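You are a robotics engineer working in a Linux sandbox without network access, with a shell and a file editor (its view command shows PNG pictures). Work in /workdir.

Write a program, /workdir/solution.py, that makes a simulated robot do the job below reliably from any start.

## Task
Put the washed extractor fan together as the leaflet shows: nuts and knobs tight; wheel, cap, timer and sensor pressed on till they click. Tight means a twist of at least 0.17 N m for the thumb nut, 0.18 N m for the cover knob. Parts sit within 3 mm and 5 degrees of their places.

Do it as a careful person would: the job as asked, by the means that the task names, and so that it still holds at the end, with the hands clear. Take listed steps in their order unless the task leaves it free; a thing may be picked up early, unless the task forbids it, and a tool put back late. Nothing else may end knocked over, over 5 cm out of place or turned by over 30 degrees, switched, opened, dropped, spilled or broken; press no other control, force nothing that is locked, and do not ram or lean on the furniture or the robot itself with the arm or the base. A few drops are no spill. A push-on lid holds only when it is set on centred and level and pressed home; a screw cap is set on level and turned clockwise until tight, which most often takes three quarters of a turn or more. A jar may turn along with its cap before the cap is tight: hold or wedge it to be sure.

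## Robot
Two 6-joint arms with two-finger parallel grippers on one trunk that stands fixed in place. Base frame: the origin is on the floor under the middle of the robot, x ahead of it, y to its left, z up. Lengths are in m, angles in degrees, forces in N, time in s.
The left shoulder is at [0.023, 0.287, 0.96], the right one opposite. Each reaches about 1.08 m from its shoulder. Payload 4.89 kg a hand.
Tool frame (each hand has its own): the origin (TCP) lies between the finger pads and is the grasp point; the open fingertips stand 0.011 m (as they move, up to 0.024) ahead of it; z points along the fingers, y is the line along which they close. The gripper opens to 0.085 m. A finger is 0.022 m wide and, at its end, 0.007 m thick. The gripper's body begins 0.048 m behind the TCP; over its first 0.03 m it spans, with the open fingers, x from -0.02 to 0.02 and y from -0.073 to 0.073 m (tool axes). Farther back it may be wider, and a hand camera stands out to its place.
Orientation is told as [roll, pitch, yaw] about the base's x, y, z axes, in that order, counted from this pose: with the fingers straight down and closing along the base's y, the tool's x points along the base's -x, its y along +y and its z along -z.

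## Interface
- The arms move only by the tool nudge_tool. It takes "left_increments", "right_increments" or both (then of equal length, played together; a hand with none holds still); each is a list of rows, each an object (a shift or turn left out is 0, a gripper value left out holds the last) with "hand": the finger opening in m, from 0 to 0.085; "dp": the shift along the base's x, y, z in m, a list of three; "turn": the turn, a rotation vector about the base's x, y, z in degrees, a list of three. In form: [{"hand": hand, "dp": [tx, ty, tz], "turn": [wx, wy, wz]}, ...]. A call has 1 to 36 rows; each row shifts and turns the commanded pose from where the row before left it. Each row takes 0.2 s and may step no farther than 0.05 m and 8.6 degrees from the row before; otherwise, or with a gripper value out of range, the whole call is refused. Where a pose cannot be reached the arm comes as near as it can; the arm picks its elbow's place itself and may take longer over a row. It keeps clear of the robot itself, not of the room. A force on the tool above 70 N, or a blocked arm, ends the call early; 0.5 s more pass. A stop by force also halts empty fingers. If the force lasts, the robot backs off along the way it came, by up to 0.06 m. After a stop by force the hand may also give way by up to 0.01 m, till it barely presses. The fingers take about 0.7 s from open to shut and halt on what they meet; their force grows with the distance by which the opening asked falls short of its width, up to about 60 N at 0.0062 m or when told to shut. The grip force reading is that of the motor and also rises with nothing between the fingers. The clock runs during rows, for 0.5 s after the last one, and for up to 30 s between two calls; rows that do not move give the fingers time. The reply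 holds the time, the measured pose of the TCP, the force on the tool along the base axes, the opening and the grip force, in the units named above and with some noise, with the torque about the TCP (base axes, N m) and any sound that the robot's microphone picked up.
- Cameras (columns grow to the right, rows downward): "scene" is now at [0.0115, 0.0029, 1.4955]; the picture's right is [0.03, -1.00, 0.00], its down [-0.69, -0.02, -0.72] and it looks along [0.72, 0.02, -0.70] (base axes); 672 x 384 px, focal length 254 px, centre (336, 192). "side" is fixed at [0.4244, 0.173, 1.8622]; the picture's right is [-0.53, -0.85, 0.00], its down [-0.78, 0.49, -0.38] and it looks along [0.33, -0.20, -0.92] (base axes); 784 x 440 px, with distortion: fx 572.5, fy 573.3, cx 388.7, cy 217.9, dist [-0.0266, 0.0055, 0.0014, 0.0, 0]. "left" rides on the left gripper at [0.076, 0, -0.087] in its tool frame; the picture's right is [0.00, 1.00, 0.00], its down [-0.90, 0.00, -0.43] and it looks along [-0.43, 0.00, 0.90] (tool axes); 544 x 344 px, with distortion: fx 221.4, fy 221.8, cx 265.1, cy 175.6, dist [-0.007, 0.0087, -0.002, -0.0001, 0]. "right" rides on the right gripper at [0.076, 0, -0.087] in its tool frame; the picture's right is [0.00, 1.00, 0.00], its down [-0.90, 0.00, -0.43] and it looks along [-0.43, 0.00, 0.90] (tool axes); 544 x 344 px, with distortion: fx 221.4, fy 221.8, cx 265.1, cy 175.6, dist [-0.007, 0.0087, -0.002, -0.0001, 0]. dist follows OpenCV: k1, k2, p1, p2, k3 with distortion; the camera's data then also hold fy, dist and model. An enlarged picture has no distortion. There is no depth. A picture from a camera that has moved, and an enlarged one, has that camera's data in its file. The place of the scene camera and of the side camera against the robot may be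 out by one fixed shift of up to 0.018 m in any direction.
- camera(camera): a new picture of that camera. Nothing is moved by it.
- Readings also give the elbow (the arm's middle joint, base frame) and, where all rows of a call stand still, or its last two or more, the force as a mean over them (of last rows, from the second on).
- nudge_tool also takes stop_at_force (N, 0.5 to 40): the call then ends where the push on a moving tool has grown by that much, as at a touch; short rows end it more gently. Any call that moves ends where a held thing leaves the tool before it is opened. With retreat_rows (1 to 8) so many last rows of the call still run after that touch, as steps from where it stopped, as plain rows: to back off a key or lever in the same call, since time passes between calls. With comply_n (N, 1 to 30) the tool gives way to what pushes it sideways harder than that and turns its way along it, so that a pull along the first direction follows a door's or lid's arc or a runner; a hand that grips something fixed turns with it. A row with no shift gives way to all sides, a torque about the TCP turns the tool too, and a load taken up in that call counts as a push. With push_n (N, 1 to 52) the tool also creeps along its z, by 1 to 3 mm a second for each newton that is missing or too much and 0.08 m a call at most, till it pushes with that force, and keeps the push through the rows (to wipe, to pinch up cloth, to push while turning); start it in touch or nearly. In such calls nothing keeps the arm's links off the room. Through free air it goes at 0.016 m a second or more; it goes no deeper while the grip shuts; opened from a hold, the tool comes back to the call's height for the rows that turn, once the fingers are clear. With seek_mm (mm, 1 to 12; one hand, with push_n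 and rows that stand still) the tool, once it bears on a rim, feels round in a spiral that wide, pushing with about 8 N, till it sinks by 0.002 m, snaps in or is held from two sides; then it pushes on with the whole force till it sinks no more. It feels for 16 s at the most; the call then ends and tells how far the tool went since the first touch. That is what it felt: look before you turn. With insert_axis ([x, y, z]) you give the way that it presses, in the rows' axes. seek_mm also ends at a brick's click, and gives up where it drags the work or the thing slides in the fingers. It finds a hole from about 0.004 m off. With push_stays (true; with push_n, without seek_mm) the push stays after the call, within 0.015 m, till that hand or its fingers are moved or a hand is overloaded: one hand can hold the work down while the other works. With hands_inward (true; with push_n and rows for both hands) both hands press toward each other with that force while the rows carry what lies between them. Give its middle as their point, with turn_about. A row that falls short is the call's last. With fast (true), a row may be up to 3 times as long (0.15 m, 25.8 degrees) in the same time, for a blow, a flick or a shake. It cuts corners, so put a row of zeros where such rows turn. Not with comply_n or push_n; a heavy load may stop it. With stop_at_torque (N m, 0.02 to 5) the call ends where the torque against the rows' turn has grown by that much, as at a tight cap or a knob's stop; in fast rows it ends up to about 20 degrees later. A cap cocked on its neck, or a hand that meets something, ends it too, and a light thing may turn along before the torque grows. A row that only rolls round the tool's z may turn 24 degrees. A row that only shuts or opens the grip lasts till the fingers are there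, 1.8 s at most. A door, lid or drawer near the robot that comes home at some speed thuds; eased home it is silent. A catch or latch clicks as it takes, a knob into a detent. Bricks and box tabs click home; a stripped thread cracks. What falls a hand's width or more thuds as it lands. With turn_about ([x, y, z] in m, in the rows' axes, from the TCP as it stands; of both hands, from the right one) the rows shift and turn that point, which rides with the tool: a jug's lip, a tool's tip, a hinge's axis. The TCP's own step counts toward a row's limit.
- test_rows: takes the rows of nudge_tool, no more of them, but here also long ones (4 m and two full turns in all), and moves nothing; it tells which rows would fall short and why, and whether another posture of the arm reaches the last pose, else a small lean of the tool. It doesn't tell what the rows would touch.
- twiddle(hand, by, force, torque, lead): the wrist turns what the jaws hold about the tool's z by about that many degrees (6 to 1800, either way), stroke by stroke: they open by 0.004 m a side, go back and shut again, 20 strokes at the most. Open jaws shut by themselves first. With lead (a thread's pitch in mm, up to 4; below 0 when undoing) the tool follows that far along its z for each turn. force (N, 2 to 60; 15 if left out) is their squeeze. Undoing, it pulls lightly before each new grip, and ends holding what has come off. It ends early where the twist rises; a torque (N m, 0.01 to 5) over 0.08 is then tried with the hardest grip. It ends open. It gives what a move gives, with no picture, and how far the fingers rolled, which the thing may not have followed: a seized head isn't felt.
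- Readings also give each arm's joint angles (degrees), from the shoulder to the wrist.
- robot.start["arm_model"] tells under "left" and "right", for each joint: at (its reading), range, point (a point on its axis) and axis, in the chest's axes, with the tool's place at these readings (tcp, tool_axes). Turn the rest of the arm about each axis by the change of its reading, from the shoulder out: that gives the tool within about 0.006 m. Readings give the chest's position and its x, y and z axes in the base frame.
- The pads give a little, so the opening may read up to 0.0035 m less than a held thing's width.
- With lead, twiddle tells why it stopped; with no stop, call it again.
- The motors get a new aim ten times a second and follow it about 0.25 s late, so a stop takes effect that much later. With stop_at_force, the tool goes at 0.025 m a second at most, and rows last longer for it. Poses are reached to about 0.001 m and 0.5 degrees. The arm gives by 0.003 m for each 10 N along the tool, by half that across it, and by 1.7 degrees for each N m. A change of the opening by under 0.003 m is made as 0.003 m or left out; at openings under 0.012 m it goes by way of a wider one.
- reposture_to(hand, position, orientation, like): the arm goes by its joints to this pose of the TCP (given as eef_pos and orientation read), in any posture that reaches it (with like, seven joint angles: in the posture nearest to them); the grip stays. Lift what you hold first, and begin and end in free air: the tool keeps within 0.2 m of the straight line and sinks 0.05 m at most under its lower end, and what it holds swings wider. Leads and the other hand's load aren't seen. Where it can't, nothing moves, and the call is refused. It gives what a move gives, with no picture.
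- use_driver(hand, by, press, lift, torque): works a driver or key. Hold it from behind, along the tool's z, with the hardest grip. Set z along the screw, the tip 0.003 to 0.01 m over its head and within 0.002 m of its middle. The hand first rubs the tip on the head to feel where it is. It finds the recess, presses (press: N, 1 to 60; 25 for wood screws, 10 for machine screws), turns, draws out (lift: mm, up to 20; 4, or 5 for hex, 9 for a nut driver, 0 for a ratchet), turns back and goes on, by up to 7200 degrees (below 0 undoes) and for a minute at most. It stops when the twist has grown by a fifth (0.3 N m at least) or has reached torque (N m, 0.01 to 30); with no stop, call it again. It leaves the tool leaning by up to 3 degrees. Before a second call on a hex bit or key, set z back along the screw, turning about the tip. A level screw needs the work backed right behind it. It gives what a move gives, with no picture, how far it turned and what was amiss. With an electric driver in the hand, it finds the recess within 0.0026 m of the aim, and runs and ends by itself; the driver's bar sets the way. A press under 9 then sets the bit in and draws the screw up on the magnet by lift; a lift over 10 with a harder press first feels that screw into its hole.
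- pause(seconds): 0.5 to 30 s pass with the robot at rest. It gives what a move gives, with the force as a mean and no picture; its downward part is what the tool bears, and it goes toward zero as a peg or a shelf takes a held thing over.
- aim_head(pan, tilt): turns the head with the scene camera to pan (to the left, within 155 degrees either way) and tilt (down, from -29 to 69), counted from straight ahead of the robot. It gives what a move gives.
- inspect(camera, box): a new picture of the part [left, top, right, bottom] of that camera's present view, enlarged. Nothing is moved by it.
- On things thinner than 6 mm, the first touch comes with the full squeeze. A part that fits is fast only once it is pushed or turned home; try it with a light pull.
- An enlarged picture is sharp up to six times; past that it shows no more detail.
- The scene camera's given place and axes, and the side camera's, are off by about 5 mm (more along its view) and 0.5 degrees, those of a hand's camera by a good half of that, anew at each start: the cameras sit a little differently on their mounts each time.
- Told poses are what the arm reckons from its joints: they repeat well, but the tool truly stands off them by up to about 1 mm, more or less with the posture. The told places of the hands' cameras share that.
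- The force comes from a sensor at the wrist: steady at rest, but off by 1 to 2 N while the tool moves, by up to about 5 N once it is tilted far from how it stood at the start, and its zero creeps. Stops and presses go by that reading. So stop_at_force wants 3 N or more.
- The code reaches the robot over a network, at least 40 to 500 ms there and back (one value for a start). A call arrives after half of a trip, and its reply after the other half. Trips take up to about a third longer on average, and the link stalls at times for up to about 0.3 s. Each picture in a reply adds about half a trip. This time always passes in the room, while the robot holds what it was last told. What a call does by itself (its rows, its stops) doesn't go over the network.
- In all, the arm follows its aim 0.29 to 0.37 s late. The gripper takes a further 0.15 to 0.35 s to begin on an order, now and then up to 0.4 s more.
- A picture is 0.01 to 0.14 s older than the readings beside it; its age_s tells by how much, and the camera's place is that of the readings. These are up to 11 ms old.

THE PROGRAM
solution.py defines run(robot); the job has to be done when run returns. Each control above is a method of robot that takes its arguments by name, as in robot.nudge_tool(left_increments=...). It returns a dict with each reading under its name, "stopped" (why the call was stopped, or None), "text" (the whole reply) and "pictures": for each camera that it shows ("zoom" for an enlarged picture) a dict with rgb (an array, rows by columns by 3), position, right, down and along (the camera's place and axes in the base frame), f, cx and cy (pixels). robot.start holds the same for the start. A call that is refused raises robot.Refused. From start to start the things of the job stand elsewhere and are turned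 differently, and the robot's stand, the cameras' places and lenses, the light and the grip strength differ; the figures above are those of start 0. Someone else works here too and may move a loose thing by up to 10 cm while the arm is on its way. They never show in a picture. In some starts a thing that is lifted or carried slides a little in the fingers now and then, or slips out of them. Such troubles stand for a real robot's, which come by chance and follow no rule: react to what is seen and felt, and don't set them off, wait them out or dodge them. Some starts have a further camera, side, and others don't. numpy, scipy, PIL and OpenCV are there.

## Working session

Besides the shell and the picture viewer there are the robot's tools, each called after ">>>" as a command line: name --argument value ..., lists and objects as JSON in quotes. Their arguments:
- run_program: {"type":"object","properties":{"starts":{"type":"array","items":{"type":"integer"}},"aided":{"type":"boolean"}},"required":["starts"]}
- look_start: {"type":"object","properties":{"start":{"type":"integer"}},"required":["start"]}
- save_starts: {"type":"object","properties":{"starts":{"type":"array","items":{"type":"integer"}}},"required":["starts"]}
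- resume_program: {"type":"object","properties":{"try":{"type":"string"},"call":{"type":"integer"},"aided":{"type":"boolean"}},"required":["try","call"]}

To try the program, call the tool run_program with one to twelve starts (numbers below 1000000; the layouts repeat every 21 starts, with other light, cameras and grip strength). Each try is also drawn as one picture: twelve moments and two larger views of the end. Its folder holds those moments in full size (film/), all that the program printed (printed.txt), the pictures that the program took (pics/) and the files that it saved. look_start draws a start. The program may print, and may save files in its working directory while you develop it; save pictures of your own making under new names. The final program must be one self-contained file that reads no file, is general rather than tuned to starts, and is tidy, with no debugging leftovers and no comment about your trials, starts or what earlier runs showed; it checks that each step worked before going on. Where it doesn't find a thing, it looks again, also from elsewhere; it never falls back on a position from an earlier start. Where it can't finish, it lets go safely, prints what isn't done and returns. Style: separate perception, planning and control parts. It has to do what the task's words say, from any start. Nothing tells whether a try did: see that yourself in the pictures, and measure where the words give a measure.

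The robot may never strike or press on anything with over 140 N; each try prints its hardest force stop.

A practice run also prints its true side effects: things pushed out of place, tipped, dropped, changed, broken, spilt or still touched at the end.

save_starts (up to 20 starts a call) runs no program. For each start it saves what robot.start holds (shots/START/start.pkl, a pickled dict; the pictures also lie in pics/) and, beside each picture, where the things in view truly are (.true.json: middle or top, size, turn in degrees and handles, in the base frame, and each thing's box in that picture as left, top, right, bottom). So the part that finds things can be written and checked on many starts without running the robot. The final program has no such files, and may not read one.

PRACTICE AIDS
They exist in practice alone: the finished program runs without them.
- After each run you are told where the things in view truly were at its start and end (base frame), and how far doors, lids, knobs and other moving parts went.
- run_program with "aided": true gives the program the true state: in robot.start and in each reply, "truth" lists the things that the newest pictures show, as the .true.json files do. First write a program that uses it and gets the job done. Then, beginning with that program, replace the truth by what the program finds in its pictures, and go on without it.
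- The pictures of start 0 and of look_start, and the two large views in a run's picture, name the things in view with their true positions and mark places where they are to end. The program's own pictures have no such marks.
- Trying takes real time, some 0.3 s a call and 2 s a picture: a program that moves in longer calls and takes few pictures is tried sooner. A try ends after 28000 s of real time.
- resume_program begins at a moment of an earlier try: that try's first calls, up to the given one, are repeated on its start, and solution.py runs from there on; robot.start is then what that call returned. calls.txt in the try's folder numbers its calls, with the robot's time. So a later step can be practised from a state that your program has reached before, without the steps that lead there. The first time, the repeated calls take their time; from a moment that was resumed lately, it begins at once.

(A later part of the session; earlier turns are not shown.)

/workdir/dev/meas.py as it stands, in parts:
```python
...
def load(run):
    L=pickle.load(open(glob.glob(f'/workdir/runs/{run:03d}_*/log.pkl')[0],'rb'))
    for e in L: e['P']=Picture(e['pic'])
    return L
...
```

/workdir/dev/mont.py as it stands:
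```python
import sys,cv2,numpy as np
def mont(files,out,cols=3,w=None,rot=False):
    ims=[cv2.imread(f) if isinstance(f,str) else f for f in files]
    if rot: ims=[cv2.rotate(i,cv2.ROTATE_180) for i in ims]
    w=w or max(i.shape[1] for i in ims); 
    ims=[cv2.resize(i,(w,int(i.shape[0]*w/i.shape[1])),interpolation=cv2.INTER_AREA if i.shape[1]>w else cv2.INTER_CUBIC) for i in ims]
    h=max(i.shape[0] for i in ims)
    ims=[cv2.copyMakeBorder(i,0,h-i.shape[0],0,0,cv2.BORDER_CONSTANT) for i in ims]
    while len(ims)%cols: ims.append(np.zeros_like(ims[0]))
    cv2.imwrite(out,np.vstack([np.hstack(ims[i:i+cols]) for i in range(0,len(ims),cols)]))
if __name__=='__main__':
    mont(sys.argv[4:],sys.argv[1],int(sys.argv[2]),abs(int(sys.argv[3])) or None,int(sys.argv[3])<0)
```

```bash
cd /workdir; cat dev/src/30_edges.py dev/src/35_finding.py; cat dev/dv.py
```

```text
# ======================================================================================
# Perception: pictures, and fitting shapes to the edges in them
# ======================================================================================

PIXEL_MIDDLE = 0.5
FAINT_EDGE = 0.05


class Picture:
    """One picture of a hand camera, without distortion, with the hand's state when it was taken."""

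    def __init__(self, data, tool_position, gap, mount):
        self.f, self.centre = float(data["f"]), np.array([data["cx"], data["cy"]], float)
        self.rgb = np.asarray(data["rgb"])
        self.size = np.array(self.rgb.shape[1::-1])
        if "dist" in data:
            lens = np.array([[self.f, 0, self.centre[0]], [0, data["fy"], self.centre[1]], [0, 0, 1]])
            plain = lens.copy()
            plain[1, 1] = self.f
            source, _ = cv2.initUndistortRectifyMap(lens, np.asarray(data["dist"], float), None, plain,
                                                    self.rgb.shape[1::-1], cv2.CV_32FC2)
            self.rgb = sample(self.rgb, source)
        axes = Rotation.from_matrix(np.array([data["right"], data["down"], data["along"]]).T).as_matrix()
        self.tool = pose(tool_position, axes @ CAMERA_MOUNT[:3, :3].T)
        self.gripper = gripper_shape(round(gap / MM))
        self.mount = mount
        self._blurred = {}

    @property
    def camera(self):
        return self.tool @ self.mount

    def features(self, blur):
        """Log brightness and two colour channels, in which shadows show little."""
        blur = round(blur * 2) / 2
        if blur not in self._blurred:
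            log = np.log(cv2.GaussianBlur(self.rgb.astype(np.float32), (0, 0), blur) + 14)
            mix = np.array([[0.33, 0.34, 0.33], [1.2, -1.2, 0], [-0.5, -0.5, 1.0]], np.float32)
            self._blurred[blur] = cv2.transform(log, mix)
        return self._blurred[blur]

    def project(self, points):
        """Pixels of points that are given in the camera's frame."""
        return points[..., :2] / np.maximum(points[..., 2:], 1e-3) * self.f + self.centre - PIXEL_MIDDLE

    def rays(self, pixels):
        flat = (np.asarray(pixels, float) + PIXEL_MIDDLE - self.centre) / self.f
        return np.concatenate([flat, np.ones_like(flat[..., :1])], -1)

    def contains(self, pixels, border=3):
        return ((pixels >= border) & (pixels <= self.size - 1 - border)).all(-1)


def sample(image, pixels):
    flat = pixels.reshape(len(pixels), -1, 2).astype(np.float32)
    values = cv2.remap(image, flat, None, cv2.INTER_LINEAR, borderMode=cv2.BORDER_REPLICATE)
    return values.reshape(*pixels.shape[:-1], -1)


def visible_wires(picture, shape, in_camera, screens=()):
    """The wire points in view, with their pixels and the directions across them.

    screens are (shape, pose in the camera, margin) of the other things that may hide them.
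    """
    eye = inverse(in_camera)[:3, 3]
    points, tangents = shape.wires(eye)
    seen = apply(in_camera, points)
    pixels = picture.project(seen)
    along = picture.project(apply(in_camera, points + tangents * MM)) - pixels
    keep = picture.contains(pixels) & (seen[:, 2] > 0.02)
    keep &= np.linalg.norm(along, axis=1) > 0.15 * MM * picture.f / np.maximum(seen[:, 2], 0.02)
    keep[keep] = ~shape.hides(points[keep], eye)
    for screen, screen_pose, margin in screens:
        into = inverse(screen_pose)
        keep[keep] = ~screen.hides(apply(into, seen[keep]), into[:3, 3], margin)
    along = unit(along[keep])
    return points[keep], pixels[keep], np.c_[-along[:, 1], along[:, 0]], keep


def find_edges(picture, pixels, across, reach):
    """For each pixel the offset of the likeliest edge across it, and how clear that edge is (0 to 1)."""
    step = max(0.5, reach / 10)
    blur = max(1.0, step)
    count = int(math.ceil((reach + 1.5) / step)) + 1
    offsets = np.arange(-count, count + 1) * step
    along = np.c_[across[:, 1], -across[:, 0]]
    grid = (pixels[:, None, None] + across[:, None, None] * offsets[:, None, None]
            + along[:, None, None] * (np.array([-2.0, 0.0, 2.0]) * blur)[:, None])
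    profile = sample(picture.features(blur), grid).mean(2)
    slope = np.linalg.norm(profile[:, 2:] - profile[:, :-2], axis=2) * (blur + 0.5) / step
    before, middle, after = slope[:, :-2], slope[:, 1:-1], slope[:, 2:]
    clear = middle ** 2 / (middle ** 2 + FAINT_EDGE ** 2)
    offsets = offsets[2:-2]
    merit = np.where((middle > before) & (middle >= after), clear * middle ** 0.3, 0)
    best = np.argmax(merit * np.exp(-1.5 * (offsets / reach) ** 2), 1)
    rows = np.arange(len(pixels))
    low, peak, high = before[rows, best], middle[rows, best], after[rows, best]
    fine = np.clip(0.5 * (low - high) / np.minimum(low - 2 * peak + high, -1e-9), -0.5, 0.5)
    return offsets[best] + fine * step, np.where(merit[rows, best] > 0, clear[rows, best], 0)


Sight = namedtuple("Sight", "picture shape place screens")
Fit = namedtuple("Fit", "values support share evidence")


def fit_edges(sights, spread, reaches=(4, 2.5, 1.5, 1, 0.7, 0.5), start=None):
    """Find the values for which the shapes' wires lie on the pictures' edges.

    Each sight's place(values) gives its shape's pose in its camera. spread tells how far from
    zero each value is expected, reaches how far (mm) edges are sought in each round. The
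    support is the part of the wires in view that found an edge, the share the part in view;
    the evidence counts the wires that found an edge against those that found none.
    """
    spread = np.asarray(spread, float)
    values = np.zeros(len(spread)) if start is None else np.array(start, float)
    for reach in reaches:
        slopes, misses, clears, scales, total = [], [], [], [], 0
        for sight in sights:
            in_camera = sight.place(values)
            points, pixels, across, keep = visible_wires(sight.picture, sight.shape, in_camera, sight.screens)
            total += len(keep)
            if len(points) < 5:
                continue
            per_mm = sight.picture.f * MM / np.median(apply(in_camera, points)[:, 2])
            offsets, clear = find_edges(sight.picture, pixels, across, max(1.5, reach * per_mm))
            moved = [sight.picture.project(apply(sight.place(values + nudge), points)) - pixels
                     for nudge in np.eye(len(values)) * 0.01]
            slopes.append((np.array(moved) * across).sum(2).T / 0.01 / per_mm)
            misses.append(offsets / per_mm)
            clears.append(clear)
            scales.append(np.full(len(points), max(0.35 * reach, 0.5 / per_mm)))
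        if not slopes:
            return Fit(values, 0.0, 0.0, 0.0)
        slope, miss, clear, scale = (np.concatenate(part) for part in (slopes, misses, clears, scales))
        change = np.zeros(len(values))
        for _ in range(6):
            weight = clear / (1 + ((miss - slope @ change) / scale) ** 2) ** 2 / (4 * scale) ** 2
            normal = (slope.T * weight) @ slope + np.diag(spread ** -2)
            change = np.linalg.solve(normal, (slope.T * weight) @ miss - values / spread ** 2)
        values = values + change
    support = float(np.mean(clear * np.exp(-0.125 * ((miss - slope @ change) / scale) ** 2)))
    return Fit(values, support, len(miss) / total, (support - 0.4) * len(miss))


# ======================================================================================
# Perception: finding things by their paint and outline
# ======================================================================================

# log(red / green) and log(blue / green), counted from the table's green
PAINTS = {"table": (0, 0), "grey": (0.13, 0.19), "brown": (0.26, 0.02), "amber": (0.33, -0.62),
          "red": (0.8, 0.1), "blue": (-0.3, 0.5), "green": (-0.45, -0.16)}
DARK = -0.2

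Guess = namedtuple("Guess", "score pose")


def outline_mask(size, polygons):
    mask = np.zeros((size[1], size[0]), np.uint8)
    for polygon in polygons:
        corners = cv2.convexHull(np.clip(polygon * 8, -1e6, 1e6).round().astype(np.int32))
        cv2.fillConvexPoly(mask, corners, 1, cv2.LINE_8, 3)
    return mask


def grown(mask, by):
    return cv2.dilate(mask, cv2.getStructuringElement(cv2.MORPH_ELLIPSE, (2 * by + 1, 2 * by + 1)))


def log_colours(picture):
    log = np.log(cv2.GaussianBlur(picture.rgb.astype(np.float32), (0, 0), 0.8) + 8)
    return np.dstack([log[..., 0] - log[..., 1], log[..., 2] - log[..., 1], log.mean(2)])


def table_colour(picture):
    """The log colour of the table in a picture, or None where too little of it shows."""
    colours = log_colours(picture).reshape(-1, 3)
    green = colours[np.abs(colours[:, 0] + colours[:, 1] + 0.42) < 0.17]
    return np.median(green, 0) if len(green) > 0.08 * len(colours) else None


class PaintMap:
    """The paint of each pixel of a picture, and which pixels known things account for."""

    def __init__(self, picture, table):
        self.picture = picture
        colours = log_colours(picture) - table
        nearest = np.argmin([np.hypot(colours[..., 0] - r, colours[..., 1] - b) for r, b in PAINTS.values()], 0)
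        self.paints = {name: nearest == index for index, name in enumerate(PAINTS)}
        self.paints["dark"] = self.paints["grey"] & (colours[..., 2] < DARK)
        self.paints["grey"] &= ~self.paints["dark"]
        table_top = np.argwhere(cv2.erode(self.paints["table"].astype(np.uint8), np.ones((9, 9))))[:, ::-1]
        beyond = grown(outline_mask(picture.size, [table_top] if len(table_top) else []), 3) == 0
        self.covered = beyond & self.painted(("grey", "brown"))
        self.cover(picture.gripper, picture.tool, ("grey", "dark", "brown"), 0.004)

    def painted(self, paints):
        return np.any([self.paints[name] for name in paints], 0)

    def cover(self, shape, where, paints, margin=0.004):
        picture = self.picture
        in_camera = inverse(picture.camera) @ where
        hulls = [apply(in_camera, hull) for hull in shape.hulls]
        mask = outline_mask(picture.size, [picture.project(hull) for hull in hulls if hull[:, 2].max() > 0.02])
        distance = max(np.linalg.norm(apply(in_camera, shape.middle)), 0.1)
        self.covered |= grown(mask, 1 + int(margin * picture.f / distance)).astype(bool) & self.painted(paints)

    def layers(self, kind):
        """Per pixel: has the kind's paint, tells against an outline there, can be judged."""
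        own = self.painted(kind.paints) & ~self.covered
        against = np.where(own, 1, 0.5 * ~(self.paints["table"] | self.covered))
        return np.dstack([own, against, ~self.covered]).astype(np.float32)


class Search:
    """Slides the outlines of one kind of thing over a picture, flattened onto a level plane."""

    BAND = 4

    def __init__(self, paint_map, kind, floor):
        self.picture, self.kind, self.floor = paint_map.picture, kind, floor
        self.eye = self.picture.camera[:3, 3]
        self.level = floor + min(kind.shape.middle[2] - kind.shape.corners[:, 2].min(), 0.03)
        self.cell = max(kind.shape.radius / 30, 0.7 * MM)
        self.layers = paint_map.layers(kind)

    def flattened(self, centre, half, cell):
        """The layers over a square of so many cells each way from a point."""
        cells = np.array([[cell, 0, centre[0] - half * cell], [0, cell, centre[1] - half * cell],
                          [0, 0, self.level], [0, 0, 1]])
        lens = np.c_[np.eye(3, 2) * self.picture.f, np.r_[self.picture.centre - PIXEL_MIDDLE, 1]]
        return cv2.warpPerspective(self.layers, lens @ inverse(self.picture.camera)[:3] @ cells,
                                   (2 * half + 1,) * 2, flags=cv2.INTER_LINEAR | cv2.WARP_INVERSE_MAP)

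    def cast(self, points):
        """Where points show on the plane."""
        drop = np.maximum(self.eye[2] - points[:, 2:], 0.25 * (self.eye[2] - self.level))
        return self.eye[:2] + (points[:, :2] - self.eye[:2]) * (self.eye[2] - self.level) / drop

    def blobs(self, centre, span, most):
        """The middles of the likeliest patches of the kind's paint and size."""
        cell = max(self.kind.shape.radius / 6, 0.002)
        half, size = int(span / cell) + 1, int(self.kind.shape.radius / cell) | 1
        own = self.flattened(centre, half, cell)[..., 0]
        merit = cv2.GaussianBlur(own, (0, 0), size / 3) - 0.7 * cv2.GaussianBlur(own, (0, 0), size)
        rows, columns = np.nonzero((merit == cv2.dilate(merit, np.ones((size, size)))) & (merit > 0.15))
        order = np.argsort(-merit[rows, columns])[:most]
        return centre[:2] + (np.c_[columns, rows][order] - half) * cell

    def slide(self, where, span):
        """The best shift of a pose, by up to span, and how well its outline then matches."""
        middle = apply(where, self.kind.shape.middle)
        polygons = [(self.cast(apply(where, hull)) - middle[:2]) / self.cell for hull in self.kind.shape.hulls]
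        corners = np.vstack(polygons)
        centre = np.round((corners.min(0) + corners.max(0)) / 2)
        half, play = int(np.abs(corners - centre).max()) + self.BAND + 2, int(span / self.cell)
        inside = outline_mask((2 * half + 1,) * 2, [polygon - centre + half for polygon in polygons])
        band = grown(inside, self.BAND + 1) - grown(inside, 1)
        own, against, seen = cv2.split(self.flattened(middle[:2] + centre * self.cell, half + play, self.cell))

        def share(layer, mask):
            return cv2.matchTemplate(layer, (mask / mask.sum()).astype(np.float32), cv2.TM_CCORR)

        filled = share(own, inside) / np.maximum(share(seen, inside), 0.7)
        scores = filled * (1 - (share(against, band) + 0.02) / (share(seen, band) + 0.02))
        _, score, _, at = cv2.minMaxLoc(scores)
        return Guess(score, shifted(where, np.r_[(np.array(at) - play) * self.cell, 0]))

    def poses_at(self, spot, rests, step=15):
        """The poses that match best near a spot, one for each way that the thing may lie."""
        kind, guesses = self.kind, []
        for down in rests:
            tries = [self.slide(kind.resting(down, yaw, np.r_[spot[:2], self.floor]), 0.6 * kind.shape.radius)
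                     for yaw in kind.yaws(down, step)]
            scores = np.array([guess.score for guess in tries])
            peaks = (scores >= np.roll(scores, 1)) & (scores >= np.roll(scores, -1)) & (scores > 0.75 * scores.max())
            guesses += [self.slide(guess.pose, 0.2 * kind.shape.radius) for guess, peak in zip(tries, peaks) if peak]
        return sorted(guesses, key=lambda guess: -guess.score)

    def find(self, centre, span, rests, most=4):
        """For each likely patch within span of a point its poses, the best patch first."""
        patches = [self.poses_at(spot, rests) for spot in self.blobs(centre, span, most)]
        return sorted(filter(None, patches), key=lambda guesses: -guesses[0].score)
import pickle,glob,sys,time,os,json
sys.path.insert(0,'/workdir/dev')
from mont import mont
_src=''.join(open(f).read() for f in sorted(glob.glob('/workdir/dev/src/*.py')))
open('/tmp/all.py','w').write(_src)
exec(compile(_src,'/tmp/all.py','exec'))
np.set_printoptions(precision=3,suppress=True,linewidth=200)
def big(pic,scale): return cv2.resize(pic.rgb[:,:,::-1],None,fx=scale,fy=scale,interpolation=cv2.INTER_CUBIC)
def draw(im,pic,shape,T,screens=(),col=(0,255,255)):
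    scale=im.shape[1]/pic.size[0]
    _,px,_,_=visible_wires(pic,shape,T,screens)
    for p in (px+0.5)*scale-0.5: cv2.circle(im,(int(p[0]*16),int(p[1]*16)),12,col,-1,cv2.LINE_AA,4)
    return im
def drawhulls(im,pic,shape,T,col=(0,255,255)):
    scale=im.shape[1]/pic.size[0]
    for h in shape.hulls:
        px=np.clip((pic.project(apply(T,h))+.5)*scale-.5,-9e3,9e3)
        cv2.polylines(im,[cv2.convexHull(px.astype(np.int32))],True,col,1,cv2.LINE_AA)
    return im
NAMES={'fan motor':'motor','thumb nut':'nut','shaft cap':'cap','filter cassette':'filter','humidity sensor':'sensor','blower wheel':'wheel','timer module':'timer','cover knob':'knob','fan cover':'cover','leaflet':'leaflet'}
def truepose(t):
    n=NAMES[t['name']]; c=np.array(t['centre']); h=t['size'][2]/2
    if n=='timer' and t['tilt']>80: return pose(c,rot_z(t['yaw'])@rot_x(90))@pose([0,0,-.017])
    if n=='sensor' and t['tilt']>80: return pose(c,rot_z(t['yaw'])@rot_y(90))@pose([0,0,-.017])
    return pose([c[0],c[1],0.74 if abs(c[2]-h-0.74)<0.0012 else c[2]-h],rot_z(t['yaw']+(90 if n=='leaflet' else 0)))
def survey_log(k): return pickle.load(open(f'/workdir/runs/014_start{k}/log.pkl','rb'))
def alltruth(L):
    return list({(t['name'],tuple(t['centre'])):t for e in L for t in e['truth']}.values())
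KINDS={'motor':MOTOR,'nut':NUT,'cap':CAP,'filter':FILTER,'sensor':SENSOR,'wheel':WHEEL,'timer':TIMER,'knob':KNOB,'cover':COVER,'leaflet':LEAFLET}
def mkpic(e,gap=0.085,mount=None): return Picture(e['pic'],e['pos'],e.get('gap',gap),CAMERA_MOUNT if mount is None else mount)
PCOL={'table':(0,90,0),'grey':(200,200,200),'dark':(60,60,60),'brown':(60,100,150),'amber':(0,200,255),'red':(0,0,255),'blue':(255,0,0),'green':(0,255,0)}
def paintim(M):
    im=np.zeros(M.covered.shape+(3,),np.uint8)
    for n,c in PCOL.items(): im[M.paints[n]]=c
    im[M.covered]=(120,0,120); return im
```

```bash
cd /workdir; cat dev/xlib.py; cat dev/e12.py; cat dev/mont.py; ls runs | head -50; ls shots
```

```text
import numpy as np, pickle, math, time
from scipy.spatial.transform import Rotation as Rot
R0=np.diag([-1.,1,-1])
def rz(a): return Rot.from_euler('z',a,degrees=True).as_matrix()
def ry(a): return Rot.from_euler('y',a,degrees=True).as_matrix()
def rx(a): return Rot.from_euler('x',a,degrees=True).as_matrix()
def ori(yaw=0,pitch=0,roll=0): return rz(yaw)@ry(pitch)@rx(roll)@R0
CAM=np.array([0.076,0,-0.087]); CAL=np.array([-0.4302,0,0.9027])
class X:
    def __init__(s,robot):
        s.r=robot; s.st=dict(robot.start); s.log=[]
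    def up(s,r):
        s.st.update({k:v for k,v in r.items()}); return r
    def pos(s,h): return np.array(s.st[h+'_eef_pos'])
    def rot(s,h): return Rot.from_euler('xyz',s.st[h+'_orientation'],degrees=True).as_matrix()@R0
    def brief(s,h,tag=''):
        t=s.st
        print(tag,t['clock'],t[h+'_eef_pos'],t[h+'_orientation'],'F',t[h+'_force'],'T',t[h+'_wrist_torque'],t[h+'_finger_gap'],t[h+'_gripper_force'],'STOP' if t.get('stopped') else '',[l[:110] for l in t['text'].split('\n') if not l.startswith(('left_','right_','chest','head','clock','left joints','right joints'))])
    def go(s,h,p=None,R=None,hand=None,step=0.04,ang=8,yaw=None,hold=1,**kw):
        p0,Ra=s.pos(h),s.rot(h)
        p=p0 if p is None else np.array(p,float); R=Ra if R is None else R
        rv=Rot.from_matrix(R@Ra.T).as_rotvec(degrees=True)
        n=int(max(1,math.ceil(np.linalg.norm(p-p0)/step),math.ceil(np.linalg.norm(rv)/ang)))
        rows=[{'dp':((p-p0)/n).tolist(),'turn':(rv/n).tolist()} for _ in range(n)]+[{} for _ in range(hold)]
        if hand is not None: rows[0]['hand']=hand
        for i in range(0,len(rows),36):
            r=s.up(s.r.nudge_tool(**{h+'_increments':rows[i:i+36]},**kw))
            if r['stopped']: break
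        return r
    def rows(s,h,rows,**kw): return s.up(s.r.nudge_tool(**{h+'_increments':rows},**kw))
    def proj(s,h,P):
        R=s.rot(h); c=s.pos(h)+R@CAM; d=R.T@(np.array(P)-c)
        al=d@CAL; return 265.1+221.4*d[1]/al,175.6+221.8*(d@np.array([-0.9027,0,-0.4302]))/al,al
    def zoom(s,h,P,half,tag=''):
        u,v,al=s.proj(h,P); k=max(221.4*half/al,344/12)
        box=[u-k*544/344,v-k,u+k*544/344,v+k]
        box=[int(max(0,box[0])),int(max(0,box[1])),int(min(544,box[2])),int(min(344,box[3]))]
        r=s.r.inspect(camera=h,box=box)
        pic=r['pictures']['zoom']; s.log.append(dict(pic=pic,pos=s.pos(h),rot=s.rot(h),hand=h,tag=tag,box=box,truth=r.get('truth')))
        return pic
    def snap(s,h,tag=''):
        r=s.r.camera(camera=h); pic=r['pictures'][h]
        s.log.append(dict(pic=pic,pos=s.pos(h),rot=s.rot(h),hand=h,tag=tag,truth=r.get('truth'))); return pic
    def view(s,h,P,yaw,pitch,dist,off=0):
        """camera at dist from P, P seen 'off' degrees above the picture's middle"""
        R=ori(yaw,pitch); d=R@ry(off)@CAL
        return np.array(P)-dist*d-R@CAM,R
    def save(s): pickle.dump(s.log,open('log.pkl','wb'))
    def truth(s,name): return [t for t in s.r.start['truth'] if t['name']==name]
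PL=np.array([0.8152,0.0,0.763])
def fine(x,h,p,R,**k):
    x.go(h,p,R,hold=2,**k)
    for _ in range(3):
        if np.linalg.norm(x.pos(h)-p)<0.00025 and np.linalg.norm(Rot.from_matrix(R@x.rot(h).T).as_rotvec(degrees=True))<0.15: break
        x.go(h,p,R,hold=2)
def tr(x,name):
    for t in x.st.get('truth') or []:
        if t['name']==name: print('   truth',t['name'],t['centre'],t['yaw'],t['tilt'])
def pick(x,h,xy,tip,yaw,w,up=0.9,grip=0.0):
    R=ori(yaw); x.go(h,[*x.pos(h)[:2],max(up,x.pos(h)[2])]); x.go(h,[*xy,up],R,hand=w+0.014)
    fine(x,h,np.array([*xy,0.74+tip+0.024]),R); x.brief(h,'at')
    x.rows(h,[{'hand':grip},{},{}]); x.brief(h,'shut')
    x.go(h,[*xy,up],R,hold=3); x.brief(h,'lifted'); x.zoom(h,x.pos(h)+[0,0,-0.03],0.04,'held')
def run(robot):
    x=X(robot); h='right'; rng=np.random.default_rng(0)
    C=[x.pos(h),x.rot(h)]
    def mv(tag,dp=(0,0,0),tn=(0,0,0),n=1,hold=2,**k):
        dp=np.array(dp,float);tn=np.array(tn,float)
        x.rows(h,[{'dp':(dp/n).tolist(),'turn':(tn/n).tolist()}]*n+[{}]*hold,**k)
        C[0]=C[0]+dp; C[1]=Rot.from_rotvec(tn,degrees=True).as_matrix()@C[1]
        e=(x.pos(h)-C[0])*1000; r=Rot.from_matrix(x.rot(h)@C[1].T).as_rotvec(degrees=True)
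        print(f'{tag:8s}',np.round(dp*1000,1),'err',np.round(e,1),np.round(r,1),x.st[h+'_force'])
        return e,r
    mv('far',np.array([0.84,-0.1,0.95])-C[0],n=8)
    for k in range(3): mv('zero')
    for rep in range(3):
        for k in range(3): mv('up',(0,0,0.02),n=2); mv('down',(0,0,-0.02),n=10,stop_at_force=5)
        for d in ((0.3,0,0),(0.3,0,0),(0.3,0,0),(-0.3,0,0),(-0.3,0,0),(0,0.3,0),(0,0.3,0),(0,-0.3,0),(0,-0.3,0),(0,0,-1),(0,0,-1),(0,0,-1),(0,0,-3)): mv('small',np.array(d)/1000)
        if rep==0: mv('far',(-0.1,-0.1,0),(0,0,40),n=8)
        else: break
import sys,cv2,numpy as np
def mont(files,out,cols=3,w=None,rot=False):
    ims=[cv2.imread(f) if isinstance(f,str) else f for f in files]
    if rot: ims=[cv2.rotate(i,cv2.ROTATE_180) for i in ims]
    w=w or max(i.shape[1] for i in ims); 
    ims=[cv2.resize(i,(w,int(i.shape[0]*w/i.shape[1])),interpolation=cv2.INTER_AREA if i.shape[1]>w else cv2.INTER_CUBIC) for i in ims]
    h=max(i.shape[0] for i in ims)
    ims=[cv2.copyMakeBorder(i,0,h-i.shape[0],0,0,cv2.BORDER_CONSTANT) for i in ims]
    while len(ims)%cols: ims.append(np.zeros_like(ims[0]))
    cv2.imwrite(out,np.vstack([np.hstack(ims[i:i+cols]) for i in range(0,len(ims),cols)]))
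if __name__=='__main__':
    mont(sys.argv[4:],sys.argv[1],int(sys.argv[2]),abs(int(sys.argv[3])) or None,int(sys.argv[3])<0)
002_start0
003_start0
004_start0
005_start0
006_start0
007_start0
008_start0
009_start0
010_start0
011_start0
012_start0
013_start0
014_start1
014_start10
014_start11
014_start12
014_start2
014_start3
014_start4
014_start5
014_start6
014_start7
014_start8
014_start9
015_start3
0
1
10
11
12
13
14
15
16
17
18
19
2
3
4
5
6
7
8
9
```

View /workdir/start0/pics/000_scene.png

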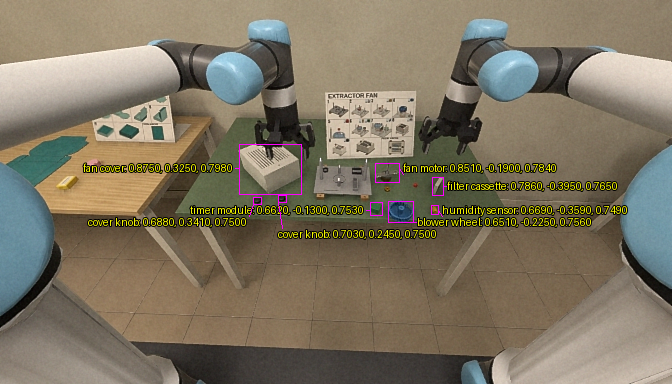

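View /workdir/start0/pics/000_side.png

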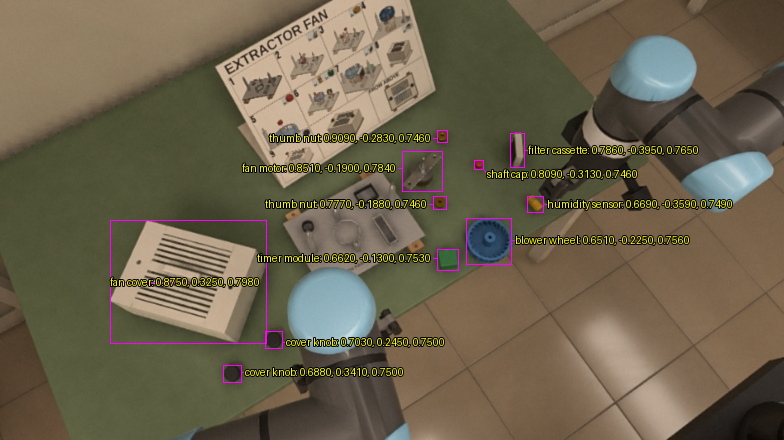

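```bash
cd /workdir; ls shots/3 shots/3/pics 2>/dev/null; python - <<'E'
import json,glob
import numpy as np
for k in range(20):
    T={}
    for f in glob.glob(f'shots/{k}/**/*.true.json',recursive=True):
        d=json.load(open(f))
        for t in (d if isinstance(d,list) else d.get('things',d.get('truth',[]))): T[(t['name'],tuple(t['centre']))]=t
    print(k,' '.join(f"{n.split()[-1][:4] if 'cover' not in n or 'knob' in n else 'COV'}({c[0]:.2f},{c[1]:.2f})" for (n,c),t in sorted(T.items())))
E
cat runs/014_start1/calls.txt | head -30; cat dev/e11.py
```

```text
shots/3:
pics
start.pkl

shots/3/pics:
000_left.json
000_left.png
000_left.true.json
000_right.json
000_right.png
000_right.true.json
000_scene.json
000_scene.png
000_scene.true.json
000_side.json
000_side.png
000_side.true.json
0 whee(0.65,-0.23) knob(0.69,0.34) knob(0.70,0.24) COV(0.88,0.33) moto(0.85,-0.19) cass(0.79,-0.40) sens(0.67,-0.36) cap(0.81,-0.31) nut(0.78,-0.19) nut(0.91,-0.28) modu(0.66,-0.13)
1 whee(0.81,-0.32) knob(0.64,0.29) knob(0.67,0.40) COV(0.85,0.34) moto(0.95,0.05) cass(0.68,-0.37) sens(0.67,0.09) cap(0.86,-0.16) nut(0.67,0.21) nut(0.87,-0.11) modu(0.73,-0.13)
2 whee(0.90,-0.28) knob(0.64,0.22) knob(0.64,0.32) COV(0.84,0.29) moto(0.77,-0.15) cass(0.68,-0.16) sens(0.64,-0.38) cap(0.66,-0.10) nut(0.62,-0.21) nut(0.85,-0.15) modu(0.63,0.03)
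3 whee(0.93,-0.05) knob(0.60,0.31) knob(0.62,-0.04) COV(0.78,0.29) moto(0.94,-0.20) cass(0.74,-0.25) sens(0.66,-0.08) cap(0.65,-0.50) nut(0.63,-0.28) nut(0.93,-0.40) modu(0.74,-0.33)
4 whee(0.92,-0.21) knob(0.69,0.24) knob(0.69,0.30) COV(0.91,0.29) moto(0.73,-0.40) cass(0.83,-0.11) sens(1.01,-0.06) cap(0.74,-0.10) nut(0.72,-0.29) nut(0.89,-0.33) modu(0.68,0.06)
5 whee(0.85,-0.52) knob(0.67,0.23) knob(0.68,0.11) COV(0.84,0.22) moto(0.90,-0.27) cass(0.81,-0.41) sens(0.97,-0.09) cap(0.87,-0.36) nut(0.67,-0.33) nut(0.70,-0.01) modu(0.81,-0.21)
6 whee(0.64,-0.15) knob(0.62,0.22) knob(0.66,0.38) COV(0.79,0.29) moto(0.91,0.00) cass(0.68,-0.27) sens(0.62,-0.29) cap(0.74,-0.18) nut(0.63,0.03) nut(0.92,-0.08) modu(0.82,-0.30)
7 whee(0.73,-0.36) knob(0.64,0.28) knob(0.75,0.09) COV(0.85,0.22) moto(0.73,-0.49) cass(0.60,-0.38) sens(0.88,-0.19) cap(0.61,-0.15) nut(0.64,-0.20) nut(0.67,-0.26) modu(0.82,-0.25)
8 whee(0.59,-0.30) knob(0.68,0.20) knob(0.69,0.26) COV(0.88,0.33) moto(0.91,-0.03) cass(0.82,-0.23) sens(0.61,0.16) cap(0.70,-0.34) nut(0.71,-0.28) nut(0.78,-0.13) modu(0.72,-0.12)
9 whee(0.87,-0.24) knob(0.71,0.21) knob(0.73,0.37) COV(0.88,0.30) moto(0.69,-0.23) cass(0.69,-0.34) sens(0.62,-0.07) cap(0.61,-0.02) nut(0.72,-0.40) nut(0.89,0.09) modu(0.74,-0.11)
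10 whee(0.72,-0.21) knob(0.62,0.16) knob(0.65,0.22) COV(0.84,0.27) moto(0.96,-0.23) cass(0.74,-0.38) sens(0.70,-0.48) cap(0.76,-0.44) nut(0.69,-0.34) nut(0.92,0.00) modu(0.62,0.02)
11 whee(0.77,-0.30) knob(0.68,0.27) knob(0.70,0.36) COV(0.88,0.21) moto(0.88,-0.15) cass(0.89,-0.43) sens(0.70,-0.17) cap(0.64,-0.18) nut(0.65,-0.37) nut(0.66,0.04) modu(0.91,-0.07)
12 whee(0.91,-0.27) knob(0.62,0.21) knob(0.69,-0.17) COV(0.84,0.37) moto(0.91,-0.05) cass(0.73,-0.43) sens(0.63,-0.04) cap(0.81,-0.32) nut(0.59,0.02) nut(0.63,-0.27) modu(0.77,-0.25)
13 whee(0.90,-0.32) knob(0.63,0.11) knob(0.73,0.26) COV(0.82,0.42) moto(0.95,-0.08) cass(0.66,-0.09) sens(0.88,-0.17) cap(0.73,-0.17) nut(0.60,-0.02) nut(0.71,-0.32) modu(0.90,0.14)
14 whee(0.92,-0.43) knob(0.60,-0.10) knob(0.67,0.09) COV(0.79,0.24) moto(0.75,-0.33) cass(0.74,-0.52) sens(0.65,-0.06) cap(0.57,-0.30) nut(0.62,-0.35) nut(0.92,-0.28) modu(0.62,-0.17)
15 whee(0.94,-0.43) knob(0.72,0.23) knob(0.76,0.10) COV(0.87,0.26) moto(0.74,-0.53) cass(0.79,-0.46) sens(0.89,-0.25) cap(0.86,-0.49) nut(0.72,-0.23) nut(0.75,-0.11) modu(0.84,-0.30)
16 whee(0.72,-0.54) knob(0.68,0.19) knob(0.95,-0.03) COV(0.89,0.28) moto(0.90,-0.17) cass(0.86,-0.36) sens(0.72,-0.24) cap(0.61,-0.16) nut(0.65,-0.32) nut(0.79,-0.23) modu(0.78,-0.38)
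17 whee(0.74,-0.21) knob(0.61,0.16) knob(0.64,0.31) COV(0.77,0.30) moto(0.93,0.02) cass(0.60,-0.23) sens(0.80,-0.33) cap(0.67,-0.01) nut(0.87,-0.28) nut(0.88,-0.20) modu(0.69,-0.44)
18 whee(0.97,0.08) knob(0.63,0.08) knob(0.67,0.28) COV(0.80,0.48) moto(0.75,-0.12) cass(0.64,-0.07) sens(0.63,-0.25) cap(0.88,-0.28) nut(0.67,-0.35) nut(0.77,-0.05) modu(0.91,-0.21)
19 whee(0.91,-0.29) knob(0.62,0.14) knob(0.65,0.08) COV(0.78,0.42) moto(0.90,-0.09) cass(0.61,-0.13) sens(0.62,-0.22) cap(0.63,-0.36) nut(0.67,-0.06) nut(0.75,-0.23) modu(0.62,0.01)
1 2.0 s nudge_tool
2 2.2 s camera
3 2.4 s camera
4 5.2 s nudge_tool
5 5.3 s camera
6 5.6 s camera
7 7.7 s nudge_tool
8 7.9 s camera
9 8.1 s camera
10 10.9 s nudge_tool
11 11.0 s camera
12 11.3 s camera
13 14.0 s nudge_tool
14 16.5 s nudge_tool
15 16.6 s camera
16 16.9 s inspect
17 19.0 s nudge_tool
18 19.1 s camera
19 19.4 s inspect
20 21.7 s nudge_tool
21 21.9 s camera
22 22.1 s inspect
23 24.3 s nudge_tool
24 24.4 s camera
25 24.7 s inspect
26 26.6 s nudge_tool
27 26.8 s camera
28 27.0 s inspect
29 30.6 s nudge_tool
30 34.4 s nudge_tool
def both(x,pl,pr):
    dl=np.array(pl)-x.pos('left'); dr=np.array(pr)-x.pos('right'); n=int(math.ceil(max(np.linalg.norm(dl),np.linalg.norm(dr))/0.045))
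    x.up(x.r.nudge_tool(left_increments=[{'dp':(dl/n).tolist()}]*n+[{}]*2,right_increments=[{'dp':(dr/n).tolist()}]*n+[{}]*2))
def run(robot):
    x=X(robot); t0=time.time()
    for pl,pr in (((0.67,0.40,1.06),(0.67,-0.08,1.06)),((0.67,0.12,1.06),(0.67,-0.38,1.06)),((0.80,0.12,1.06),(0.84,-0.38,1.06)),((0.84,0.40,1.06),(0.79,-0.10,1.06))):
        both(x,pl,pr)
        for h in ('left','right'): x.snap(h,'survey')
    T={}
    for e in x.log:
        for t in e['truth']: T[(t['name'],tuple(t['centre']))]=t
    both(x,(0.55,0.45,1.06),(0.7,-0.2,1.06)); cur='right'
    for t in sorted(T.values(),key=lambda t:t['centre'][1]):
        if t['name']=='leaflet': continue
        c=np.array(t['centre']); h='right' if c[1]<0.0 else 'left'
        if h!=cur: x.go(cur,(0.55,-0.45,1.06)); cur=h
        b=np.array([0.06,0.42 if h=='left' else -0.42]); d=c[:2]-b; r=np.linalg.norm(d); a=math.degrees(math.atan2(d[1],d[0]))
        p=b+d/r*min(r+0.02,0.85)
        x.go(h,[*p,1.02 if t['name']=='fan cover' or x.pos(h)[2]>1.01 and False else 0.93],ori(a),hold=2)
        x.snap(h,t['name']); x.zoom(h,c,max(t['size'])*0.5+0.015,t['name'])
    x.save(); print(time.time()-t0)
```

```bash
cd /workdir; python - <<'E'
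import pickle
for k in (0,5):
    s=pickle.load(open(f'shots/{k}/start.pkl','rb'))
    if k==0: print(list(s.keys()))
    m=s['arm_model']
    for h in m:
        if h not in('left','right'): print(h,m[h]); continue
        if k and h=='left': continue
        print(h,{a:b for a,b in m[h].items() if a!='joints'})
        for j in m[h]['joints']: print('  ',j)
    print({a:b for a,b in s.items() if a not in('pictures','arm_model','text')})
E
ls runs/012_start0 runs/013_start0; sed -n 1,60p dev/e10.py
```

```text
['stopped', 'text', 'clock', 'left_eef_pos', 'left_orientation', 'left_force', 'left_wrist_torque', 'left_finger_gap', 'left_gripper_force', 'left_joint angles', 'left_elbow', 'right_eef_pos', 'right_orientation', 'right_force', 'right_wrist_torque', 'right_finger_gap', 'right_gripper_force', 'right_joint angles', 'right_elbow', 'chest position', 'chest axes', 'head pan, tilt', 'pictures', 'arm_model']
left {'at': [15.43, 6.38, 0.0, 91.52, 97.94, 89.98, 15.45], 'range': [[-170.0, 170.0], [-95.0, 112.0], [0.0, 0.0], [2.0, 164.0], [-66.0, 273.0], [-170.0, 170.0], [-175.0, 175.0]], 'point': [[0.06, 0.42, 0.0], [0.0233, 0.287, 0.0], [0.0233, 0.287, 0.0], [0.1037, 0.4007, 0.4224], [0.478, 0.2974, 0.3684], [0.4442, 0.175, 0.3684], [0.5406, 0.1483, 0.2685]], 'axis': [[0.0, 0.0, -1.0], [0.2661, 0.964, 0.0], [0.0, 0.0, 0.0], [0.2661, 0.964, 0.0], [-0.2661, -0.964, 0.0], [0.964, -0.2661, 0.0005], [-0.0004, 0.0004, 1.0]], 'slides': [False, False, False, False, False, False, False], 'tcp': [0.5407, 0.1483, 0.1264], 'tool_axes': [[-1.0, -0.0004, -0.0004], [-0.0004, 1.0, -0.0004], [0.0004, -0.0004, -1.0]]}
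runs/012_start0:
calls.txt
film
film.png
pics
printed.txt
solution.py

runs/013_start0:
calls.txt
film
film.png
pics
printed.txt
solution.py
def ky(x):
    r=x.r.inspect(camera='left',box=[220,190,310,260])
    return [(t['yaw'],t['centre'][2]) for t in r['truth'] if t['name']=='cover knob' and t['centre'][0]>0.8]
def sh(x,tag,n=0):
    t=x.st; txt=[l[:150] for l in t['text'].split('\n') if not l.startswith(('left','right','chest','head','clock','stopped in'))]; st=t['stopped']
    T=[t['left_wrist_torque'][2]]
    for k in range(n): T.append(x.up(x.r.pause(seconds=1.0))['left_wrist_torque'][2])
    print(tag,t['left_eef_pos'],t['left_orientation'][2],t['left_force'],T,t['left_finger_gap'],t['left_gripper_force'],'STOP' if st else '',txt,ky(x))
def run(robot):
    x=X(robot); h='left'; x.up(robot.pause(seconds=0.5))
    for k in range(14):
        r=x.rows(h,[{'hand':0.0275},{},{},{}]+[{'turn':[0,0,-24],'dp':[0,0,-0.001/15]}]*7+[{}],stop_at_torque=0.12); sh(x,'stroke')
        st=r['stopped']
        x.rows(h,[{'hand':0.038},{},{},{}]); x.rows(h,[{'turn':[0,0,(45-x.st['left_orientation'][2])/8]}]*8); y=ky(x)[0][0]; yaw=45+(y+15-45)%30
        x.go(h,[0.8152,0.0918,x.pos(h)[2]],ori(yaw),hold=2)
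        if st: break
    for rep in range(2):
        x.rows(h,[{'hand':0.0},{},{},{}]); sh(x,'hard',1)
        for k in range(14):
            x.rows(h,[{'turn':[0,0,-4]},{},{}]); sh(x,'4deg',1)
        x.rows(h,[{'hand':0.038},{},{},{}]); y=ky(x)[0][0]; yaw=45+(y+15-45)%30
        x.go(h,[0.8152,0.0918,x.pos(h)[2]],ori(yaw),hold=2); sh(x,'open',1)Traceback (most recent call last):
  File "<stdin>", line 10, in <module>
KeyError: 'joints'
```

```bash
cd /workdir; python - <<'E'
import pickle
for k in (0,5,9,14):
    s=pickle.load(open(f'shots/{k}/start.pkl','rb'))
    m=s['arm_model']['right']
    if k<6: print(m)
    print({a:b for a,b in s.items() if a.startswith(('chest','right_j','right_e','left_ee','head'))})
print(s['text'])
E
```

```text
{'at': [1.62, 5.45, 0.0, 92.9, 98.39, 89.99, 1.65], 'range': [[-170.0, 170.0], [-95.0, 112.0], [0.0, 0.0], [2.0, 164.0], [-66.0, 273.0], [-170.0, 170.0], [-175.0, 175.0]], 'point': [[0.06, -0.42, 0.0], [0.0561, -0.2821, 0.0], [0.0561, -0.2821, 0.0], [0.1001, -0.4119, 0.4231], [0.4878, -0.4009, 0.3661], [0.4842, -0.274, 0.3661], [0.5842, -0.2711, 0.2662]], 'axis': [[0.0, 0.0, 1.0], [-0.0283, 0.9996, 0.0], [0.0, 0.0, 0.0], [-0.0283, 0.9996, 0.0], [0.0283, -0.9996, 0.0], [-0.9996, -0.0283, -0.0006], [0.0006, 0.0002, -1.0]], 'slides': [False, False, False, False, False, False, False], 'tcp': [0.5843, -0.2711, 0.1242], 'tool_axes': [[-1.0, 0.0006, -0.0006], [0.0006, 1.0, 0.0002], [0.0006, 0.0002, -1.0]]}
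{'left_eef_pos': [0.5407, 0.1483, 1.0866], 'right_eef_pos': [0.5844, -0.2711, 1.0842], 'right_joint angles': [1.6, 5.4, 0.0, 92.9, 98.4, 90.0, 1.7], 'right_elbow': [0.1, -0.4119, 1.383], 'chest position': [-0.0, 0.0, 0.9599], 'chest axes': [[1.0, 0.0, 0.0], [0.0, 1.0, 0.0], [0.0, 0.0, 1.0]], 'head pan, tilt': [1.8, 44.0]}
{'at': [-2.84, 17.38, 0.0, 79.45, 96.84, 89.99, -2.84], 'range': [[-170.0, 170.0], [-95.0, 112.0], [0.0, 0.0], [2.0, 164.0], [-66.0, 273.0], [-170.0, 170.0], [-175.0, 175.0]], 'point': [[0.06, -0.42, 0.0], [0.0668, -0.2822, 0.0], [0.0668, -0.2822, 0.0], [0.1872, -0.4193, 0.4056], [0.5759, -0.4386, 0.3589], [0.5822, -0.3117, 0.3589], [0.6821, -0.3166, 0.2589]], 'axis': [[0.0, 0.0, 1.0], [0.0495, 0.9988, 0.0], [0.0, 0.0, 0.0], [0.0495, 0.9988, 0.0], [-0.0495, -0.9988, 0.0], [-0.9988, 0.0495, 0.0], [0.0001, 0.0001, -1.0]], 'slides': [False, False, False, False, False, False, False], 'tcp': [0.6821, -0.3166, 0.1169], 'tool_axes': [[-1.0, 0.0, -0.0001], [0.0, 1.0, 0.0001], [0.0001, 0.0001, -1.0]]}
{'left_eef_pos': [0.6361, 0.2415, 1.0619], 'right_eef_pos': [0.6821, -0.3167, 1.0767], 'right_joint angles': [-2.8, 17.4, 0.0, 79.5, 96.8, 90.0, -2.8], 'right_elbow': [0.1871, -0.4191, 1.366], 'chest position': [0.0, 0.0, 0.9599], 'chest axes': [[1.0, 0.0, 0.0], [0.0, 1.0, 0.0], [0.0, 0.0, 1.0]], 'head pan, tilt': [1.5, 43.9]}
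{'left_eef_pos': [0.494, 0.2652, 1.1446], 'right_eef_pos': [0.5262, -0.1923, 1.0438], 'right_joint angles': [11.1, 2.9, 0.0, 101.6, 104.6, 90.0, 11.0], 'right_elbow': [0.08, -0.4089, 1.384], 'chest position': [0.0, 0.0001, 0.9601], 'chest axes': [[1.0, 0.0, 0.0], [0.0, 1.0, 0.0], [0.0, 0.0, 1.0]], 'head pan, tilt': [-0.3, 44.6]}
{'left_eef_pos': [0.5458, 0.1287, 1.1158], 'right_eef_pos': [0.5994, -0.5127, 1.0474], 'right_joint angles': [-23.9, 6.7, 0.0, 96.9, 103.6, 90.0, -23.9], 'right_elbow': [0.1079, -0.4338, 1.382], 'chest position': [0.0001, 0.0001, 0.9601], 'chest axes': [[1.0, 0.0, 0.0], [0.0, 1.0, 0.0], [0.0, 0.0, 1.0]], 'head pan, tilt': [-6.0, 44.6]}
clock: 0.0
left_eef_pos: [0.5458, 0.1287, 1.1158]
left_orientation: [0.0, 0.0, 0.0]
left_force: [0.0, 0.0, 0.0]
left_wrist_torque: [0.0, 0.0, 0.0]
left_finger_gap: 0.0852
left_gripper_force: 0.1
left_joint angles: [17.3, 8.0, 0.0, 85.4, 93.3, 90.0, 17.2]
left_elbow: [0.1139, 0.396, 1.3808]
right_eef_pos: [0.5994, -0.5127, 1.0474]
right_orientation: [0.0, 0.0, 0.0]
right_force: [0.0, 0.0, 0.0]
right_wrist_torque: [0.0, 0.0, 0.0]
right_finger_gap: 0.0852
right_gripper_force: 0.1
right_joint angles: [-23.9, 6.7, 0.0, 96.9, 103.6, 90.0, -23.9]
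right_elbow: [0.1079, -0.4338, 1.382]
chest position: [0.0001, 0.0001, 0.9601]
chest axes: [[1.0, 0.0, 0.0], [0.0, 1.0, 0.0], [0.0, 0.0, 1.0]]
head pan, tilt: [-6.0, 44.6]
```

```bash
cd /workdir; grep -l twiddle dev/e*.py; grep -h twiddle dev/e*.py | cut -c1-200; for r in 004 005 006 007 008 009; do echo == $r; grep -i -E "twid|rolled|tw " runs/${r}_start0/printed.txt | cut -c1-420 | head -5; done; echo; cut -c1-200 runs/013_start0/printed.txt | tail -34 | head -20
```

```text
dev/e4.py
            r=x.up(robot.twiddle(hand=h,by=720,force=15,torque=0.25,lead=1.0)); x.brief(h,'twiddle'); print(x.st[h+'_joint angles'])
== 004
== 005
== 006
twiddle t 138.2 right [0.7735, 0.0166, 0.8323] [-0.1, 0.3, -133.2] F [-0.2, 0.1, 0.2] T [0.0, -0.03, 0.0] gap 0.0851 0.0 stop: None | ['fingers rolled: 491.0', 'strokes: 5']
twiddle t 193.3 right [0.773, 0.0163, 0.8327] [0.6, 0.4, -133.4] F [-0.6, 0.0, 0.3] T [-0.01, -0.09, 0.0] gap 0.0361 0.1 stop: None | ['fingers rolled: 720.0', 'strokes: 5']
twiddle t 246.8 right [0.774, 0.0164, 0.8312] [0.2, -0.3, -133.5] F [-0.6, 0.0, 0.0] T [-0.01, -0.08, 0.0] gap 0.0361 0.0 stop: None | ['fingers rolled: 720.0', 'strokes: 5']
twiddle t 292.2 right [0.773, 0.0163, 0.8309] [0.4, -0.7, -68.2] F [-0.5, 0.2, -0.3] T [-0.04, -0.07, 0.0] gap 0.084 0.0 stop: the twist at the wrist rose to the torque asked for | ['fingers rolled: 127.0', 'strokes: 3', 'stopped: the twist at the wrist rose to the torque asked for']
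twiddle t 346.0 right [0.8576, 0.0156, 0.8289] [-0.4, 0.5, -71.1] F [-0.4, -0.6, 0.1] T [0.08, -0.07, -0.01] gap 0.0372 0.0 stop: the twist at the wrist rose to the torque asked for | ['fingers rolled: 61.0', 'strokes: 3', 'stopped: the twist at the wrist rose to the torque asked for']
== 007
== 008
== 009

stroke [0.815, 0.0915, 0.8908] -95.1 [-0.4, -3.7, 1.1] [0.01] 0.0293 15.9  [] [(10.0, 0.873)]
stroke [0.8152, 0.0917, 0.8892] -90.2 [0.2, -0.1, -1.6] [-0.26] 0.0297 18.8 STOP [] [(-138.0, 0.873)]
hard [0.8149, 0.092, 0.89] 57.0 [-1.9, 0.9, 0.2] [-0.03, -0.02] 0.0293 59.7  [] [(-138.0, 0.873)]
4deg [0.8149, 0.092, 0.8899] 53.3 [1.8, -0.5, -0.7] [0.27, 0.13] 0.0293 60.1  [] [(-141.0, 0.873)]
4deg [0.8149, 0.092, 0.8897] 49.6 [1.9, -0.4, -0.9] [0.31, 0.15] 0.0293 60.1  [] [(-144.0, 0.873)]
4deg [0.815, 0.0923, 0.8896] 45.5 [1.7, -0.7, -0.1] [0.37, 0.17] 0.0293 60.1  [] [(-148.0, 0.873)]
4deg [0.815, 0.0923, 0.8894] 41.5 [2.7, 0.4, -0.6] [0.49, 0.18] 0.0293 59.9  [] [(-151.0, 0.873)]
4deg [0.8151, 0.0923, 0.8893] 37.5 [-1.4, 0.7, -0.9] [0.44, 0.28] 0.0293 60.1  [] [(-154.0, 0.873)]
4deg [0.8151, 0.0923, 0.8891] 33.7 [1.4, -0.7, -0.5] [0.57, 0.26] 0.0293 59.7  [] [(-158.0, 0.873)]
4deg [0.8152, 0.0922, 0.8887] 29.5 [-0.7, 1.6, -1.3] [0.66, 0.4] 0.0293 60.1  [] [(-161.0, 0.873)]
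4deg [0.8153, 0.0923, 0.8885] 25.5 [-1.4, 0.5, -3.7] [0.35, 0.35] 0.0297 58.8  [] [(-163.0, 0.873)]
4deg [0.8155, 0.0923, 0.8884] 21.5 [0.0, 0.6, -5.1] [0.64, 0.08] 0.0297 60.0  [] [(-164.0, 0.873)]
4deg [0.8155, 0.0923, 0.8884] 17.5 [3.0, 0.2, -4.3] [0.49, 0.29] 0.0299 59.6  [] [(-164.0, 0.873)]
4deg [0.8149, 0.0921, 0.8884] 13.4 [-0.9, 0.6, -2.7] [0.32, 0.27] 0.0299 59.8  [] [(-165.0, 0.873)]
4deg [0.8151, 0.0922, 0.8884] 9.1 [1.3, 0.3, -5.3] [0.17, -0.16] 0.0297 59.4  [] [(-165.0, 0.873)]
4deg [0.8153, 0.0922, 0.8884] 5.0 [0.4, -0.3, -4.7] [0.03, -0.15] 0.0293 59.5  [] [(-165.0, 0.873)]
4deg [0.8155, 0.0922, 0.8886] 1.3 [1.2, -0.7, -5.9] [0.3, -0.01] 0.0293 59.7  [] [(-165.0, 0.873)]
open [0.815, 0.0919, 0.8898] 59.9 [1.1, 0.0, -0.8] [0.01, 0.01] 0.0381 0.0  [] [(-165.0, 0.873)]
hard [0.8149, 0.0919, 0.8899] 59.9 [-0.8, 0.7, 0.4] [0.02, 0.02] 0.0297 59.8  [] [(-165.0, 0.873)]
4deg [0.815, 0.0921, 0.8898] 56.3 [1.8, -0.1, -0.9] [0.5, 0.29] 0.0297 60.3  [] [(-165.0, 0.873)]
```

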